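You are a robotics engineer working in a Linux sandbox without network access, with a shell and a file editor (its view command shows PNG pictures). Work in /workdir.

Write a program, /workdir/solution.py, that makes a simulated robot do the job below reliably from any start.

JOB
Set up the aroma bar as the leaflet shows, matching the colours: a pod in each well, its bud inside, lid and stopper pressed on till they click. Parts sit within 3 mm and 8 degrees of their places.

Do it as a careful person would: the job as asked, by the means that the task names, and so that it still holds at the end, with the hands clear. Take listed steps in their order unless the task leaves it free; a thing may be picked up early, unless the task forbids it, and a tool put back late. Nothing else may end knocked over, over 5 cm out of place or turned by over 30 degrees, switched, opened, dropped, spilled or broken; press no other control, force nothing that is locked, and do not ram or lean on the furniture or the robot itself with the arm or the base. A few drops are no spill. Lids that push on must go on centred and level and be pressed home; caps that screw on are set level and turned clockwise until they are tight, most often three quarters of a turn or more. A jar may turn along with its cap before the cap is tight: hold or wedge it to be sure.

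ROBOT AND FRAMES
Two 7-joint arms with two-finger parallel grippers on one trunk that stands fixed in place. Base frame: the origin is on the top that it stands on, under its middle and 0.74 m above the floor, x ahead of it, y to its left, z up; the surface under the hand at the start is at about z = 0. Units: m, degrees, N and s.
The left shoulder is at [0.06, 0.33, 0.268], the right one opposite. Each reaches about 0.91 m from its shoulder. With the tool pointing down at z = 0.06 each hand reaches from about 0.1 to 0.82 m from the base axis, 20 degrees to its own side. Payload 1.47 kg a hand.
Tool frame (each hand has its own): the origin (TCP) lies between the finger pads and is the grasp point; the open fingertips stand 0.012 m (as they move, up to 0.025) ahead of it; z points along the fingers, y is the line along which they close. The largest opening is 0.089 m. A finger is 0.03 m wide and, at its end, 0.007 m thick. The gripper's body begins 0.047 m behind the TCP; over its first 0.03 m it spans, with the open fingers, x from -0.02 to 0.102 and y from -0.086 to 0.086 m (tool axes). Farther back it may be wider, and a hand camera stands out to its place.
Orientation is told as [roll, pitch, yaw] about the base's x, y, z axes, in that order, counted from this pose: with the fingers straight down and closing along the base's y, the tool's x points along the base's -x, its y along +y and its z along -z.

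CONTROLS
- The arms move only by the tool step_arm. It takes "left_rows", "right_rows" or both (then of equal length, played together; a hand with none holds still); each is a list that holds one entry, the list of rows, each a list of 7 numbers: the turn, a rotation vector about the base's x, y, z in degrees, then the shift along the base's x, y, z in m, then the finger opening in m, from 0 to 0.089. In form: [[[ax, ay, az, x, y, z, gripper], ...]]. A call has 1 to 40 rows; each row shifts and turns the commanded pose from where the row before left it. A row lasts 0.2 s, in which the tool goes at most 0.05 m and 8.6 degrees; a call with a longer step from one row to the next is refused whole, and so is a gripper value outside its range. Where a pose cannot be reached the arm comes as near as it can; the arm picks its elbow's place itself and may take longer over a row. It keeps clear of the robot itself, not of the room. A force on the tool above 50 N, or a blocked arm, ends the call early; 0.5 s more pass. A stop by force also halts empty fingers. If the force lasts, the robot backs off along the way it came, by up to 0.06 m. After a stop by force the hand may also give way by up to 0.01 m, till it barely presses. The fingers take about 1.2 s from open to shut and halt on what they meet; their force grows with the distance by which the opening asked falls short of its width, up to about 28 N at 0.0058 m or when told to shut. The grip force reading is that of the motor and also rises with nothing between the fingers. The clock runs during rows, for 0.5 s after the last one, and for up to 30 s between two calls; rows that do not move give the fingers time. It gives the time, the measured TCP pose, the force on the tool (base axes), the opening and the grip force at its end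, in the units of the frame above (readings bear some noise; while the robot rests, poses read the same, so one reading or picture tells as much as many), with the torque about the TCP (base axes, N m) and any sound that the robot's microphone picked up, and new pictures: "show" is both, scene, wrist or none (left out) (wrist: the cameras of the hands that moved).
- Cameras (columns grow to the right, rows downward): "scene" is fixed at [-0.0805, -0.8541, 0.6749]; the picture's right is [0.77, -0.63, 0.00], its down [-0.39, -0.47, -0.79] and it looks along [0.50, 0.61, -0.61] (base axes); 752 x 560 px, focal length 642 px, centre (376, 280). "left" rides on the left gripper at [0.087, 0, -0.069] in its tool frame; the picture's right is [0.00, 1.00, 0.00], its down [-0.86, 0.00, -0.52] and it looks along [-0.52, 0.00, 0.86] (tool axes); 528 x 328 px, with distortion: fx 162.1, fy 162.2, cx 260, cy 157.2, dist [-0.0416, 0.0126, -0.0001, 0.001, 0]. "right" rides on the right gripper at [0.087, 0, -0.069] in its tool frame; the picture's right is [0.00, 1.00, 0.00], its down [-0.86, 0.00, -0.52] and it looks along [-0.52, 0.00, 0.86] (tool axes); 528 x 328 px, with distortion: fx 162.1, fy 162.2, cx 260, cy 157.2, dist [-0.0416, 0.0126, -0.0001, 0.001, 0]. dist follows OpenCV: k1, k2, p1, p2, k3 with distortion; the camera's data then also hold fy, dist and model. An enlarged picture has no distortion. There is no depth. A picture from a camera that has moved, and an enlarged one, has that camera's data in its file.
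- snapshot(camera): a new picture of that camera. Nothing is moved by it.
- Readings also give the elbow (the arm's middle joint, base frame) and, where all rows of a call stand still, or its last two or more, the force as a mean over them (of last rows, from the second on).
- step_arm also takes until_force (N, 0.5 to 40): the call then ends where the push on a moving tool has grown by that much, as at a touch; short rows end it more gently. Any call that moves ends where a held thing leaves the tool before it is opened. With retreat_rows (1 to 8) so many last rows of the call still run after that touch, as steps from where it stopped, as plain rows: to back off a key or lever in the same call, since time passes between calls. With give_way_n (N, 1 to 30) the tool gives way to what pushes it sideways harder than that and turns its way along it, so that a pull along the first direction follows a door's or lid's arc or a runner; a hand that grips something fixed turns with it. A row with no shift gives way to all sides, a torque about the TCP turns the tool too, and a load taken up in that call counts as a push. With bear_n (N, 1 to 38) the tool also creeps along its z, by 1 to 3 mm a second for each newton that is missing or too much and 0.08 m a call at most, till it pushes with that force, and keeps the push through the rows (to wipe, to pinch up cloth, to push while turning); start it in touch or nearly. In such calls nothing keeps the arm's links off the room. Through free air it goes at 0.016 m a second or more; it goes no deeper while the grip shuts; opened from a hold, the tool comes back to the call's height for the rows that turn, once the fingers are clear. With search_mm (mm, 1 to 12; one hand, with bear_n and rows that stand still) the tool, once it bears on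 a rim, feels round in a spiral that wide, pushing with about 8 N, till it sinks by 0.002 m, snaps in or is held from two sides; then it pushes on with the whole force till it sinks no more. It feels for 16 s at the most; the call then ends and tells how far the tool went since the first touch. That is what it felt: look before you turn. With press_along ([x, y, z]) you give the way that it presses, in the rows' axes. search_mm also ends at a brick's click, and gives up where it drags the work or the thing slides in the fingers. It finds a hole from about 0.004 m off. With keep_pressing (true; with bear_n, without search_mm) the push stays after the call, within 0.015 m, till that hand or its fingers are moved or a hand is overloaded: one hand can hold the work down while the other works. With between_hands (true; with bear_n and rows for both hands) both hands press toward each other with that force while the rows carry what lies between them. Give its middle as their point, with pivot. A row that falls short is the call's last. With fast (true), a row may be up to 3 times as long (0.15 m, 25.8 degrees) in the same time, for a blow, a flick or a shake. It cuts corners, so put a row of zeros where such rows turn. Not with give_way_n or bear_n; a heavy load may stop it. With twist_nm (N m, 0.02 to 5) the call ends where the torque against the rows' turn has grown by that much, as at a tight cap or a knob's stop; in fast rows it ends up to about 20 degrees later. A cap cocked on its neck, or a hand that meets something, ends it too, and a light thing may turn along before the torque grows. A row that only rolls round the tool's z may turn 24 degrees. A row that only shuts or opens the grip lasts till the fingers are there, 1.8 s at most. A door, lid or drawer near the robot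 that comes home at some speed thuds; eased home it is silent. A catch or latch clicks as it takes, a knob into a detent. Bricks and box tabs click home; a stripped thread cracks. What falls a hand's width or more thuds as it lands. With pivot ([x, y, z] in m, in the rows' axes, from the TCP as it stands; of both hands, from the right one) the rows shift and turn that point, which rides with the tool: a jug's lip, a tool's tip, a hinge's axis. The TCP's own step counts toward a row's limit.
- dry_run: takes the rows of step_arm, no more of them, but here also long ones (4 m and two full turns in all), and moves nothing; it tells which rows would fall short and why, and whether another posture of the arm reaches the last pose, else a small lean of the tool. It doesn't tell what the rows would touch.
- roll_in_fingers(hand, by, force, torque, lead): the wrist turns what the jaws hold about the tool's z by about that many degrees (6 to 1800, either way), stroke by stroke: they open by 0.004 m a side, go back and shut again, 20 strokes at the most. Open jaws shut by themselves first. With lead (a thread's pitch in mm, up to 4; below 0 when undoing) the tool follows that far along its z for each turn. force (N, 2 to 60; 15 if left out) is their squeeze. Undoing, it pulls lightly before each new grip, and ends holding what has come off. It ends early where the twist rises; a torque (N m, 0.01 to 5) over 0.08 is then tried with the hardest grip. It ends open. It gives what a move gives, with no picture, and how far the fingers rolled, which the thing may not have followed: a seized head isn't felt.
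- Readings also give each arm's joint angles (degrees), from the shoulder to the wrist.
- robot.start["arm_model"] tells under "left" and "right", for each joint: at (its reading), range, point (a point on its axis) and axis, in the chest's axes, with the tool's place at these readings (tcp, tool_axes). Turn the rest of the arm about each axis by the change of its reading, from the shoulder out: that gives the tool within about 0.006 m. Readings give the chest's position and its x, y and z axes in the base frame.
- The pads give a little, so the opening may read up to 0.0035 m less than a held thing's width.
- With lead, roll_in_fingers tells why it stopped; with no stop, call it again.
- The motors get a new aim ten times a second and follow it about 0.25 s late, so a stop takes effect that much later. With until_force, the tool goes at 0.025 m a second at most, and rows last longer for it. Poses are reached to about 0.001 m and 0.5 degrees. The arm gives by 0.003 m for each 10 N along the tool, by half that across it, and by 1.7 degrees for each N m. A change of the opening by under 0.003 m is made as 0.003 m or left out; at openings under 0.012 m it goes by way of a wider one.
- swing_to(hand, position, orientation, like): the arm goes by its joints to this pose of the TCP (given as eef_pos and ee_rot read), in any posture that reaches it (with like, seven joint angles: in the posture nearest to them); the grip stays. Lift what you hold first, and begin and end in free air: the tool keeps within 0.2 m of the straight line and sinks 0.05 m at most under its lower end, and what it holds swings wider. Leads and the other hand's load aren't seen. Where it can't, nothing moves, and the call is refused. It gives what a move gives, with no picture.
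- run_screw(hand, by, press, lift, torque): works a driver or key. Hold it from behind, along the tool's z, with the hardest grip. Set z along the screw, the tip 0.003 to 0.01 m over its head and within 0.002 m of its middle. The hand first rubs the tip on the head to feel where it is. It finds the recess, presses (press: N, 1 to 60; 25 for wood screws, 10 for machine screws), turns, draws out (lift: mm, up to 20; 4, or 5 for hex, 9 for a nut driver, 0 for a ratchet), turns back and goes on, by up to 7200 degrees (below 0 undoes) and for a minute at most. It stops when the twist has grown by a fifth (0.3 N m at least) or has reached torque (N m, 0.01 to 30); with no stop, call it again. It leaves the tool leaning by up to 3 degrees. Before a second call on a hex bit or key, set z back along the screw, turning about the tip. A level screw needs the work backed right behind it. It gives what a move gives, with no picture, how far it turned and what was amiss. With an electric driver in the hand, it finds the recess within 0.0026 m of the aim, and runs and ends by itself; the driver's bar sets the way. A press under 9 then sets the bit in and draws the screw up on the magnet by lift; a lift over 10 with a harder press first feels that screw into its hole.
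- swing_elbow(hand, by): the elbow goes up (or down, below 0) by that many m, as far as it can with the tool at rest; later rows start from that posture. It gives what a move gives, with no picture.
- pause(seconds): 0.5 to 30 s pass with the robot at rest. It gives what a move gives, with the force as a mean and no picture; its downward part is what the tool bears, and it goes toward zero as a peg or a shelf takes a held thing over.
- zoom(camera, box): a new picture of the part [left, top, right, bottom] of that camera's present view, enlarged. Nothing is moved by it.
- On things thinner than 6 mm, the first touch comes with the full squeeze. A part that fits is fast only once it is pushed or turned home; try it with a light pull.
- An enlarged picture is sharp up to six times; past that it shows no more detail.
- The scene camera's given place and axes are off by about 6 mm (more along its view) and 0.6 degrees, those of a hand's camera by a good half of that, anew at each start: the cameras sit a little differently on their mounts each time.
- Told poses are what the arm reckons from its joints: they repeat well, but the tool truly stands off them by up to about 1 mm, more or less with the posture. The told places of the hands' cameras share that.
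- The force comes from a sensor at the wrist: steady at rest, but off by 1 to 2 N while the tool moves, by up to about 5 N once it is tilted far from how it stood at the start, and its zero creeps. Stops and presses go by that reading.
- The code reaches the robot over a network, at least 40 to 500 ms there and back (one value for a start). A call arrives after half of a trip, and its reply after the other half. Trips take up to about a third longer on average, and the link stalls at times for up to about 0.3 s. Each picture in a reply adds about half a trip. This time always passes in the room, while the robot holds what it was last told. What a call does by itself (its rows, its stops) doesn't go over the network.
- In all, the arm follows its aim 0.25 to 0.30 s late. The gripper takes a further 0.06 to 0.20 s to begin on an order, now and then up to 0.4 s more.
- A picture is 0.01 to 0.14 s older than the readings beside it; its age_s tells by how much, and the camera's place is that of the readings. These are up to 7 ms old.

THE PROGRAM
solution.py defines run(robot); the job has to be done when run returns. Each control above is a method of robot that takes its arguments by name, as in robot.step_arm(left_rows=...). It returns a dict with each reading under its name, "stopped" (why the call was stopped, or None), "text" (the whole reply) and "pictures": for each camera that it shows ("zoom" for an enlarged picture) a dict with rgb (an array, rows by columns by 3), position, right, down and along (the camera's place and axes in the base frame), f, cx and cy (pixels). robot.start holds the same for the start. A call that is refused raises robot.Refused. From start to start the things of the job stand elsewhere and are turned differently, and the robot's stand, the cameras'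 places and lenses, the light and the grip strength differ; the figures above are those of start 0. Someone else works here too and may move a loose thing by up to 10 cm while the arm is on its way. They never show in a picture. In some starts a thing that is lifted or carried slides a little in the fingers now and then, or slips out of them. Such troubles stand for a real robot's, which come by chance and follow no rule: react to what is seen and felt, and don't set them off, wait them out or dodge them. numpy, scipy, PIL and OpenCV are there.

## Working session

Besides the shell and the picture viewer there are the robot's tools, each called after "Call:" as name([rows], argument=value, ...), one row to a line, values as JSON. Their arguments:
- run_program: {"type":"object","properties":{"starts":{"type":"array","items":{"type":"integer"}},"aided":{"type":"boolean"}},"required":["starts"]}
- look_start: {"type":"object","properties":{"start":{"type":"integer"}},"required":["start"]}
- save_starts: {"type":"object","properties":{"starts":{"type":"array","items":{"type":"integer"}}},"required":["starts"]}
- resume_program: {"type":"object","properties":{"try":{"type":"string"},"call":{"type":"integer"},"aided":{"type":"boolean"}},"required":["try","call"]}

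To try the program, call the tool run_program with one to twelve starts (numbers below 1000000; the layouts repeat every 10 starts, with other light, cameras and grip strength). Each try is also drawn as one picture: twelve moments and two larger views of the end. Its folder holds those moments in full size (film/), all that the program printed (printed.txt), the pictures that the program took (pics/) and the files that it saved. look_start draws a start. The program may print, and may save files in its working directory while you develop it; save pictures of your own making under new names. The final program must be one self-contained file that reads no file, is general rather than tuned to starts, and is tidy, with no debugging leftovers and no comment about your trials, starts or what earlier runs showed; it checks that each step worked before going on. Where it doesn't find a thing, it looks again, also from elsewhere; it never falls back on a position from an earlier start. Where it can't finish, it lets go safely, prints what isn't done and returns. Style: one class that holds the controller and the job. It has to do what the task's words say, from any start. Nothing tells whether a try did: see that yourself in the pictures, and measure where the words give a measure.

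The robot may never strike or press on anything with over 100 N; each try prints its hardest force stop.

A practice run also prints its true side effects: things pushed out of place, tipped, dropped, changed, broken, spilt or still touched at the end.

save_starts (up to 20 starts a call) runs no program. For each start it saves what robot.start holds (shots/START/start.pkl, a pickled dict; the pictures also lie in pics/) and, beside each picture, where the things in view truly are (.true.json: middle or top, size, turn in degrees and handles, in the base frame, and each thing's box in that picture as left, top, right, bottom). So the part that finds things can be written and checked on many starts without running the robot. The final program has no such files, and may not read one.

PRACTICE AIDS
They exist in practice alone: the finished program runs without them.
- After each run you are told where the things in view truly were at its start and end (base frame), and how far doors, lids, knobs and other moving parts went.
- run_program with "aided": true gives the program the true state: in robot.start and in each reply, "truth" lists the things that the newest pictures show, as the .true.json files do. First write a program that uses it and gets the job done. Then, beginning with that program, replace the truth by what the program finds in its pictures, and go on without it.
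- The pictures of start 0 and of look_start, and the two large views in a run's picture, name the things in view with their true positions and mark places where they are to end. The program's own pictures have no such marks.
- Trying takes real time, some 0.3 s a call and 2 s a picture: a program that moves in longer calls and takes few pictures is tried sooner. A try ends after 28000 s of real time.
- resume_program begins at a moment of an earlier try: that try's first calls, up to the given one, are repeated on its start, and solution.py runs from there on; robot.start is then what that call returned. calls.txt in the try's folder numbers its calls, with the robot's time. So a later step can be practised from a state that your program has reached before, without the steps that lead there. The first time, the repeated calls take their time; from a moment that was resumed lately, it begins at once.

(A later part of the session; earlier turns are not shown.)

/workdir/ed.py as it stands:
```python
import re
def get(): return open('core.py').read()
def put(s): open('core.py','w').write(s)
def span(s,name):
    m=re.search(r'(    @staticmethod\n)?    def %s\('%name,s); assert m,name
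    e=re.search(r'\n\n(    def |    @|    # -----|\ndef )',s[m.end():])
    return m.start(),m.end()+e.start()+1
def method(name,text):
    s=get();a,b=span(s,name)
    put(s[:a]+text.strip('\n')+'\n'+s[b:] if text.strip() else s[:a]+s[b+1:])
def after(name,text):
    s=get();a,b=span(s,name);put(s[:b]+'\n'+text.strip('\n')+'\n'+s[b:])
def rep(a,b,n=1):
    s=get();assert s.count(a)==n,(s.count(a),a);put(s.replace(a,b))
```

View /workdir/v/o.png

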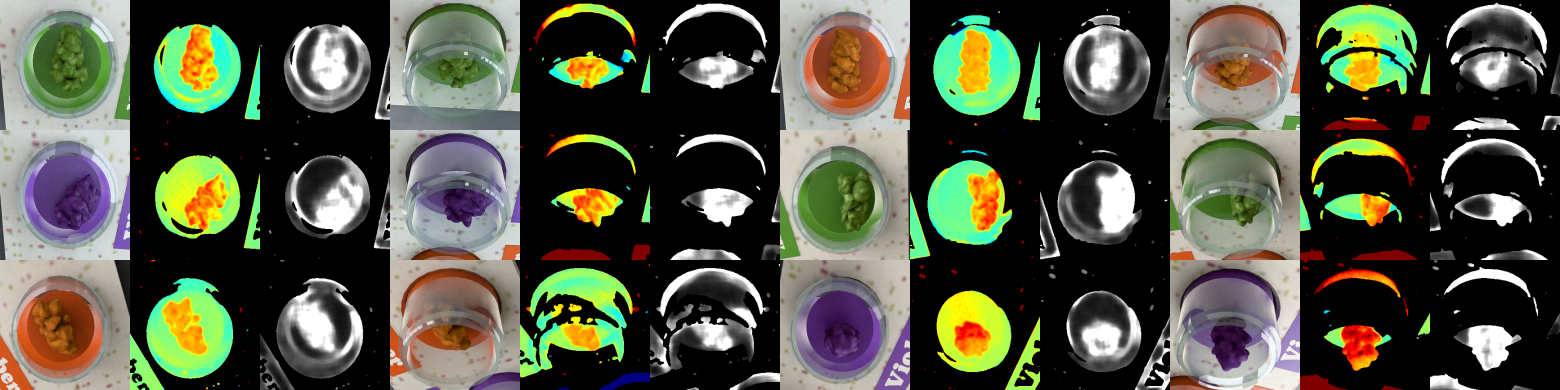

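```bash
cd /workdir && wc -l core.py dbg.py off.py ed.py && sed -n 1,420p core.py
```

```text
 1394 core.py
  105 dbg.py
   54 off.py
   14 ed.py
 1567 total
"""Sets up the aroma bar: pods into the wells, then buds, lids and stoppers, colour by colour.

Everything is found in the hand cameras' pictures. Each part is looked at, moved and looked at
again until it is seen in its place; lids and stoppers must also have been heard to click.
Units: m, degrees, N. A part's pose is its middle and its axis of symmetry.
"""
from contextlib import suppress
from itertools import combinations, product
from types import SimpleNamespace as Record

import cv2
import numpy as np
from scipy.spatial.transform import Rotation

HANDS = {"left": 1, "right": -1}
UP = np.array([0.0, 0.0, 1.0])
TOOL_DOWN = np.diag([-1.0, 1.0, -1.0])
YAWS = np.arange(0.0, 360.0, 15.0)
FULL_OPENING = 0.089
FINGER_HALF_WIDTH = 0.015
HIGH = 0.38
TABLE = np.array([(0.4, 0.0), (0.5, 0.7)])  # middle and half sizes of the area that is searched
# Poses for looking the table over: bearing from the shoulder, reach and pitch.
LOOKOUTS = ((-80, 0.36, 0), (-50, 0.46, 0), (-22, 0.32, 0), (-12, 0.56, 10), (15, 0.52, 5), (32, 0.32, 0), (70, 0.42, 0))

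# The plinth: where each colour's well lies along it, and the heights of its top and of a pod's rim.
WELLS = {"green": -0.095, "orange": 0.0, "violet": 0.095}
WELL_Y, LABEL_Y, LABEL_HALF = 0.012, -0.040, (0.036, 0.012)
PLINTH_TOP, POD_RIM = 0.028, 0.066

# Half sizes of the flat things; the leaflet's half width, the length of its face and its lean.
SLABS = {"plinth": (0.150, 0.058, 0.014), "block": (0.070, 0.025, 0.008), "dish": (0.100, 0.040, 0.0055)}
DISH_FLOOR = 0.004
LEAFLET_HALF, LEAFLET_FACE, LEAFLET_LEAN = 0.21, 0.297, 27.0

# The parts, in the leaflet's order. outline: (radius, height) profiles of the coloured pieces;
# wall: the stretch of the axis where the pads can hold; tilt and seat: the axis's angle from the
# vertical and the middle's height when in place; reach: how far the fingertips may then stand
# below the middle.
KINDS = {
    "pod": Record(radius=0.028, half=0.024, wall=(-0.022, 0.016), tilt=0, seat=0.042, reach=0.008,
                  outline=[[(0.0265, -0.024), (0.028, -0.0225), (0.028, -0.009)]]),
    "bud": Record(radius=0.010, half=0.018, wall=(-0.010, 0.010), tilt=90, seat=0.043, reach=0.006,
                  outline=[[(0.003, -0.018), (0.008, -0.011), (0.008, 0.011), (0.003, 0.018)]]),
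    "lid": Record(radius=0.029, half=0.007, wall=(-0.007, 0.0055), tilt=0, seat=0.067, reach=0.005,
                  outline=[[(0.029, -0.007), (0.029, 0.0055), (0.0275, 0.007)]]),
    "stopper": Record(radius=0.010, half=0.0105, wall=(-0.0035, 0.0085), tilt=0, seat=0.0775, reach=0.003,
                      outline=[[(0.010, -0.0035), (0.010, 0.0085), (0.008, 0.0105)],
                               [(0.0045, -0.0105), (0.0055, -0.009), (0.0055, -0.0035)]]),
}
POD_GLASS, POD_BORE = [(0.028, -0.009), (0.028, 0.017), (0.026, 0.024)], 0.0225
LID_WINDOW, LID_UNDERSIDE = 0.0205, -0.001
CLICKING = ("lid", "stopper")

# Hue, its half width and the weight of the saturation for each colour layer of a picture.
HUES = {"green": (98, 28, 0.9), "orange": (12, 17, 0.8), "violet": (268, 36, 1.0), "wood": (37, 11, 0.8),
        "green bud": (84, 24, 0.9), "orange bud": (27, 9, 0.7), "violet bud": (278, 34, 1.0)}
# How far to each side of an expected outline its edge is sought, round by round.
SPANS = (0.006, 0.004, 0.002, 0.0015)


class AromaBar:
    """The controller and the job."""

    def __init__(self, robot):
        self.robot = robot
        self.troubles = (RuntimeError, robot.Refused)
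        self.state = dict(robot.start)
        self.arms, self.lenses = {}, {}
        for hand in HANDS:
            arm = {key: np.array(value, float) for key, value in robot.start["arm_model"][hand].items()}
            for key in ("point", "tcp"):
                arm[key] = arm[key] + robot.start["chest position"]
            self.arms[hand] = Record(**arm)
            picture = robot.start["pictures"][hand]
            tcp, frame = self.tool_pose(hand)
            self.lenses[hand] = Record(
                place=frame.T @ (picture["position"] - tcp), axes=frame.T @ self.picture_axes(picture),
                f=picture["f"], middle=np.array([picture["cx"], picture["cy"]]),
                size=np.array(picture["rgb"].shape[1::-1]), radial=picture.get("dist", (0, 0))[:2])
        self.mount_error = {hand: np.zeros(6) for hand in HANDS}
        self.gains = {hand: np.ones(3, np.float32) for hand in HANDS}
        self.calibrated = set()
        self.aim = {hand: self.tool_pose(hand)[0] for hand in HANDS}
        self.opening = {hand: FULL_OPENING for hand in HANDS}
        self.hand = None
        self.held = None
        self.clicked = False
        self.shunned = {hand: [] for hand in HANDS}
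        self.flats = {}
        self.clutter = []
        self.table = None
        self.parts = [Record(kind=kind, colour=colour, shape=shape, name=f"{colour} {kind}",
                             layer=f"{colour} bud" if kind == "bud" else colour, pose=None, placed=False, ruled_out=[])
                      for kind, shape in KINDS.items() for colour in WELLS]

    # ---------------------------------------------------------------- geometry

    @staticmethod
    def turn(axis, degrees):
        """Rotation matrix (or a stack of them) about a unit axis."""
        return Rotation.from_rotvec(np.multiply.outer(np.radians(degrees), axis)).as_matrix()

    @staticmethod
    def unit(vector):
        return vector / np.maximum(np.linalg.norm(vector, axis=-1, keepdims=True), 1e-12)

    @staticmethod
    def tilt_of(axis):
        return np.degrees(np.arccos(np.clip(axis[..., 2], -1, 1)))

    @staticmethod
    def heading_of(vector):
        return np.degrees(np.arctan2(vector[..., 1], vector[..., 0]))

    @staticmethod
    def tip_length(opening):
        """How far the fingertips stand ahead of the TCP; the linkage swings them along an arc."""
        return np.sqrt(0.0547 ** 2 - (0.035 - (FULL_OPENING - opening) / 2) ** 2) - 0.030

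    @staticmethod
    def rings(profile, count=40):
        """Points of the circles (radius, height) about the z axis."""
        angle = np.linspace(0, 2 * np.pi, count, endpoint=False)
        return np.vstack([np.c_[r * np.cos(angle), r * np.sin(angle), np.full(count, z)] for r, z in profile])

    def frame_of(self, axis):
        """A frame whose z is this axis and whose y is level."""
        return self.turn(UP, self.heading_of(axis)) @ self.turn([0, 1, 0], self.tilt_of(axis))

    def tool_frame(self, yaw, pitch=0.0):
        """The tool pointing down, pitched about its closing line (above 0 lifts the camera)."""
        return self.turn(UP, yaw) @ TOOL_DOWN @ self.turn([0, 1, 0], pitch)

    def rest_height(self, part, axis):
        """Height of a part's middle over what it lies on."""
        shape = part.shape
        if part.kind in CLICKING:
            profile = sum(shape.outline, [])
        else:
            profile = [(shape.radius, -shape.half), (shape.radius, shape.half)]
        return max(r * np.hypot(*axis[:2]) - z * axis[2] for r, z in profile)

    def on_flat(self, name, local):
        """A point given in the frame of the plinth, dish, block or leaflet, in the base frame."""
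        x, y, yaw = self.flats[name]
        return self.turn(UP, yaw) @ np.asarray(local, float) + [x, y, 0]

    def in_flat(self, name, point):
        x, y, yaw = self.flats[name]
        return (point - [x, y, 0]) @ self.turn(UP, yaw)

    def seat_of(self, part):
        """The pose that a part is to end in."""
        centre = self.on_flat("plinth", [WELLS[part.colour], WELL_Y, part.shape.seat])
        lengthwise = self.turn(UP, self.flats["plinth"][2])[:, 0]
        return Record(centre=centre, axis=lengthwise if part.shape.tilt else UP)

    # ---------------------------------------------------------------- the arms and the room

    def chain(self, hand, joints):
        """Points and axes of the joints, TCP and tool frame for each row of joint angles."""
        arm = self.arms[hand]
        frame, shift = np.tile(np.eye(3), (len(joints), 1, 1)), np.zeros((len(joints), 3))
        points, axes = [], []
        for point, axis, angles in zip(arm.point, arm.axis, (joints - arm.at).T):
            points.append(frame @ point + shift)
            axes.append(frame @ axis)
            frame = frame @ self.turn(axis, angles)
            shift = points[-1] - frame @ point
        return np.stack(points, 1), np.stack(axes, 1), frame @ arm.tcp + shift, frame @ arm.tool_axes.T

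    def postures(self, hand, tcps, frames):
        """Elbow-up joint angles for tool poses, and how awkward each is (infinite: out of reach)."""
        arm = self.arms[hand]
        joints = np.tile([0.0, 0.0, 0.0, 115.0, 0.0, 65.0, 0.0], (len(tcps), 1))
        joints[:, 0] = self.heading_of(tcps - 0.25 * frames[:, :, 2] - arm.point[0]) * arm.axis[0, 2]
        free = [0, 1, 3, 4, 5]
        for _ in range(16):
            points, axes, tcp, frame = self.chain(hand, joints)
            along = frame[:, :, 2]
            slopes = np.concatenate([np.cross(axes, tcp[:, None] - points),
                                     0.3 * np.cross(axes, along[:, None])], 2)[:, free]
            miss = np.concatenate([tcps - tcp, 0.3 * (frames[:, :, 2] - along)], 1)
            if np.abs(miss).max() < 1e-4:
                break
            step = np.linalg.solve(slopes @ slopes.transpose(0, 2, 1) + 1e-4 * np.eye(5),
                                   slopes @ miss[..., None])[..., 0]
            joints[:, free] += np.degrees(step / np.maximum(1, np.abs(step).max(1, keepdims=True) / 0.35))
        now, wanted = frame[:, :, 0], frames[:, :, 0]
        joints[:, 6] = np.degrees(np.arctan2((np.cross(now, wanted) * axes[:, 6]).sum(1), (now * wanted).sum(1)))
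        room = np.minimum(joints - arm.range[:, 0], arm.range[:, 1] - joints).min(1) - 3
        room = np.minimum(room, np.minimum(joints[:, 3] - 45, joints[:, 5] - 12))
        reached = (np.linalg.norm(miss, axis=1) < 0.001) & (room > 0)
        return joints, np.where(reached, np.maximum(0, 1 - room / 10), np.inf)

    def arm_balls(self, hand, joints):
        """Balls (middles, radii) that cover the links from the shoulder to the wrist."""
        points, axes, _, _ = self.chain(hand, joints)
        shoulder, elbow, wrist = points[:, 1], points[:, 3], points[:, 5]
        upper = self.unit(points[:, 2] - shoulder)
        fore = axes[:, 4] * np.sign(((elbow - wrist) * axes[:, 4]).sum(1, keepdims=True))
        middles = [shoulder + 0.07 * axes[:, 1] + s * upper for s in (0.0, 0.06, 0.12)]
        middles += [shoulder + s * upper for s in (0.14, 0.21, 0.28)]
        middles += [elbow + s * axes[:, 3] for s in (-0.06, 0.0, 0.06)]
        middles += [wrist + s * axes[:, 5] + t * fore for s in (-0.055, 0.0, 0.055) for t in (0.0, 0.07)]
        middles += [wrist + s * fore for s in (0.14, 0.21)]
        return np.stack(middles, 1), np.array([0.055] * 9 + [0.048] * 8)

    def hand_balls(self, opening):
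        """Balls (x, y, z, radius) in the tool frame that cover the fingers, gripper and camera."""
        tip, pad = self.tip_length(opening), opening / 2
        side = [(x, pad + 0.0035, tip - 0.0045, 0.005) for x in (-0.011, -0.004, 0.004, 0.011)]
        side += [(x, pad + 0.0035, tip - back, 0.005) for x in (-0.011, 0.011) for back in (0.012, 0.021, 0.03)]
        side += [(0, pad + 0.006, tip - back, 0.009) for back in (0.018, 0.03)]
        side += [(x, pad + 0.007, tip - 0.045, 0.011) for x in (-0.008, 0.008)]
        side += [(0, pad + 0.022, tip - 0.06, 0.016), (0, pad + 0.032, tip - 0.075, 0.016),
                 (0, 0.028, -0.07, 0.03), (0, 0.018, -0.1, 0.04)]
        body = [(0, 0, z, 0.05) for z in (-0.14, -0.18, -0.22, -0.255)]
        body += [(0, 0, -0.07, 0.03), (-0.043, 0, -0.105, 0.028), (0.06, 0, -0.105, 0.02), (0.094, 0, -0.08, 0.029)]
        return np.array(side + [(x, -y, z, r) for x, y, z, r in side] + body)

    def part_balls(self, part, pose):
        """Balls (x, y, z, radius) that cover a part."""
        radius, half = part.shape.radius - 0.005, part.shape.half - 0.005
        middles = self.rings([(radius, -half), (radius, half)], 10) @ self.frame_of(pose.axis).T + pose.centre
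        return np.c_[middles, np.full(len(middles), 0.007)]

    def solids(self, without=None):
        """The things on the table as (middle, frame, half sizes); two half sizes mean a cylinder."""
        found = [(np.append(spot, 0.024), np.eye(3), (0.036, 0.024)) for spot in self.clutter]
        for name, (_, _, yaw) in self.flats.items():
            frame = self.turn(UP, yaw)
            if name == "leaflet":
                lean = self.turn([1, 0, 0], 90 - LEAFLET_LEAN)
                middle = self.on_flat(name, lean @ [0, LEAFLET_FACE / 2, -0.05])
                found.append((middle, frame @ lean, (LEAFLET_HALF + 0.005, LEAFLET_FACE / 2 + 0.01, 0.055)))
            elif name == "dish":
                x, y, z = SLABS[name]
                found.append((self.on_flat(name, [0, 0, 0]), frame, (x, y, DISH_FLOOR)))
                for side in (-1, 1):
                    found.append((self.on_flat(name, [side * (x - 0.003), 0, z]), frame, (0.003, y, z)))
                    found.append((self.on_flat(name, [0, side * (y - 0.003), z]), frame, (x, 0.003, z)))
            else:
                found.append((self.on_flat(name, [0, 0, SLABS[name][2]]), frame, SLABS[name]))
        for part in self.parts:
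            pose = self.seat_of(part) if part.placed else part.pose
            if pose and part is not without:
                found.append((pose.centre, self.frame_of(pose.axis), (part.shape.radius, part.shape.half)))
        return found

    def robot_solids(self):
        """The trunk's foot, plate and mast, and the arms' columns."""
        level, mast = np.eye(3), self.turn([0, 1, 0], -15)
        found = [(np.array([-0.005, 0, 0.04]), level, (0.055, 0.04)),
                 (np.array([-0.02, 0, 0.088]), level, (0.095, 0.028, 0.011)),
                 (0.1 * UP + 0.4 * mast[:, 2], mast, (0.025, 0.4))]
        for arm in self.arms.values():
            x, y, _ = arm.point[0]
            found += [(np.array([x, y, 0.16]), level, (0.055, 0.16)), (np.array([x, y, 0]), level, (0.066, 0.012))]
        return found

    @staticmethod
    def distance(points, solids):
        """Distance from each point to the nearest solid, below 0 inside it."""
        nearest = np.full(points.shape[:-1], np.inf)
        for middle, frame, half in solids:
            local = np.abs((points - middle) @ frame)
            if len(half) == 2:
                local = np.stack([np.hypot(local[..., 0], local[..., 1]), local[..., 2]], -1)
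            over = local - half
            nearest = np.minimum(nearest, np.linalg.norm(np.maximum(over, 0), axis=-1) + np.minimum(over.max(-1), 0))
        return nearest

    def clearance(self, hand, joints, tcps, frames, balls, without=None):
        """The least gap between the arm, with these balls at its tool, and everything else."""
        other = next(name for name in HANDS if name != hand)
        middles, radii = self.arm_balls(other, self.joints(other)[None])
        things = self.solids(without) + [(m, np.eye(3), (r, 0.8 * r)) for m, r in zip(middles[0], radii)]
        tool = tcps[:, None] + balls[:, :3] @ frames.transpose(0, 2, 1)
        gaps = self.distance(tool, things + self.robot_solids()) - balls[:, 3]
        over_table = (tool[..., 2] - balls[:, 3])[:, balls[:, 3] > 0.01]
        links, radii = self.arm_balls(hand, joints)
        link_gaps = self.distance(links, things + self.robot_solids()[:3]) - radii
        return np.concatenate([gaps, over_table, link_gaps, links[..., 2] - radii], 1).min(1)

    def best_choice(self, hand, stages, start=None, extra=0.0):
        """The cheapest of several ways to pass through some stages, or None.

        A stage is (TCPs, tool frames, opening, the part that may be touched), one pose a choice.
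        """
        cost = np.zeros(len(stages[0][0])) + extra
        if start is None:
            start = self.joints(hand)
            cost += 0.0 if hand == self.hand else 0.6
        for tcps, frames, opening, without in stages:
            joints, strain = self.postures(hand, tcps, frames)
            gap = self.clearance(hand, joints, tcps, frames, self.hand_balls(opening), without)
            cost += strain + np.where(gap > 0, 2 * np.maximum(0, 1 - gap / 0.015), np.inf)
            cost += np.abs(joints - start).max(1) / 240
            for posture in self.shunned[hand]:
                cost += 2 * np.exp(-(np.abs(joints - posture).max(1) / 25) ** 2)
            start = joints
            if not np.isfinite(cost).any():
                return None
        best = int(np.argmin(cost))
        return Record(hand=hand, index=best, cost=cost[best], joints=joints[best],
                      poses=[(tcps[best], frames[best]) for tcps, frames, _, _ in stages])

    @staticmethod
    def cheapest(choices):
        return min(filter(None, choices), key=lambda choice: choice.cost, default=None)

    def safe_height(self):
        """The height above which fingers and loads pass over all but the leaflet."""
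        tops = [part.shape.seat + part.shape.half for part in self.parts if part.placed]
        return max(tops + [0.05]) + 0.012

    # ---------------------------------------------------------------- moving

    def tool_pose(self, hand):
        turned = Rotation.from_euler("xyz", self.state[f"{hand}_ee_rot"], degrees=True).as_matrix()
        return np.array(self.state[f"{hand}_eef_pos"]), turned @ TOOL_DOWN

    def joints(self, hand):
        return np.array(self.state[f"{hand}_joint angles"])

    def reading(self, name):
        return np.array(self.state[f"{self.hand}_{name}"])

    def take_reply(self, reply, target):
        """Keeps a move's readings, raises if the load is lost, and tells why the move ended early."""
        self.state.update(reply)
        self.clicked |= any(sound in str(reply.get("heard")) for sound in ("snap", "click"))
        ended = reply["stopped"] or ("out of reach" if "out of reach" in reply["text"] else "")
        self.aim[self.hand] = self.reading("eef_pos") if ended else np.array(target, float)
        if self.held and not self.holds(self.held.part):
            part, self.held = self.held.part, None
            part.pose = Record(centre=np.append(self.reading("eef_pos")[:2], part.shape.half), axis=UP)
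            raise RuntimeError("it slipped out of the fingers")
        return ended

    def holds(self, part):
        if part.kind == "bud":
            return self.reading("grip_force") > 0.5 or self.reading("width") > self.opening[self.hand] + 0.0008
        return self.reading("width") > self.opening[self.hand] + 0.003

    def set_opening(self, opening):
        self.opening[self.hand] = opening = float(np.clip(opening, 0, FULL_OPENING))
        reply = self.robot.step_arm(**{f"{self.hand}_rows": [[[0, 0, 0, 0, 0, 0, opening]]]})
        self.take_reply(reply, self.aim[self.hand])

    def shift(self, target, stride=0.02, **stops):
        """Moves the tool straight to a point and tells why it ended early, if it did."""
        for _ in range(3):
            way = target - self.aim[self.hand]
            count = int(np.clip(np.ceil(np.linalg.norm(way) / stride), 1, 40))
            rows = [[0, 0, 0, *(way / count).tolist(), self.opening[self.hand]]] * count
            ended = self.take_reply(self.robot.step_arm(**{f"{self.hand}_rows": [rows]}, **stops), target)
            if "left the tool" not in ended:
                break
        return ended

    def swing(self, tcp, frame, joints):
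        orientation = Rotation.from_matrix(frame @ TOOL_DOWN).as_euler("xyz", degrees=True)
        for _ in range(3):
            reply = self.robot.swing_to(hand=self.hand, position=tcp.tolist(),
                                        orientation=orientation.tolist(), like=joints.tolist())
            ended = self.take_reply(reply, tcp)
            if "left the tool" not in ended:
                break
        if ended:
            raise RuntimeError(f"the arm was stopped on its way ({ended})")

    def load_balls(self):
        """The balls of the hand as it is now, with what it holds."""
        balls = self.hand_balls(max(self.opening[self.hand], float(self.reading("width"))))
        return np.vstack([balls, self.part_balls(self.held.part, self.held)]) if self.held else balls

    def lifted(self, tcps, frames, balls, least=0.0):
        """The TCPs raised until all the balls are at a safe height, and by at least so much."""
        lowest = (tcps[..., 2:] + frames[..., 2, :] @ balls[:, :3].T - balls[:, 3]).min(-1)
        return tcps + np.multiply.outer(np.maximum(self.safe_height() - lowest, least), UP)

    def rise(self, least=0.0):
        tcp, frame = self.aim[self.hand], self.tool_pose(self.hand)[1]
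        target = self.lifted(tcp, frame, self.load_balls(), least)
        if target[2] > tcp[2] + 0.002:
            self.shift(target)

    def leg(self, start, end):
        """Short joint swings, at an even climb, from one (TCP, frame, joints) to another; None if blocked."""
        count = int(np.ceil(max(np.linalg.norm(end[0] - start[0]) / 0.3, abs(end[2][0] - start[2][0]) / 60, 1)))
        stops = [end]
        if count > 1:
            _, _, tcps, frames = self.chain(self.hand, np.linspace(start[2], end[2], count + 1)[1:-1])
            tcps[:, 2] = np.linspace(start[0][2], end[0][2], count + 1)[1:-1]
            joints, strain = self.postures(self.hand, tcps, frames)
            if not np.isfinite(strain).all():
                return None
            stops = list(zip(tcps, frames, joints)) + stops
        corners = [start[2]] + [stop[2] for stop in stops]
        path = np.vstack([np.linspace(a, b, int(np.abs(b - a).max() / 2.5) + 3) for a, b in zip(corners, corners[1:])])
        _, _, tcps, frames = self.chain(self.hand, path)
        balls = self.load_balls()
        gap = self.clearance(self.hand, path, tcps, frames, balls, self.held and self.held.part)
        too_low = (self.lifted(tcps, frames, balls) - tcps)[:, 2]
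        clear = gap.min() > min(0.008, gap[0] - 0.003, max(gap[-1], 0) - 0.003)
        return stops if clear and too_low.max() < max(too_low[0], too_low[-1]) + 0.008 else None

    def detours(self, tcp, frame):
        """Free poses (TCP, frame, joints) above a pose or at a middling reach, to go round things."""
        foot = self.arms[self.hand].point[0] * [1, 1, 0]
        outward = (tcp - foot) * [1, 1, 0]
        reach = np.linalg.norm(outward)
        level = self.tool_frame(self.heading_of(frame[:, 1]) - 90)
        poses = [(tcp + 0.05 * UP, frame)]
        for radius, height in product((np.clip(reach, 0.3, 0.6), 0.28, 0.42), (tcp[2] + 0.01, 0.2, HIGH)):
            poses.append((foot + outward * radius / reach + height * UP, level))
        tcps, frames = map(np.array, zip(*poses))
```

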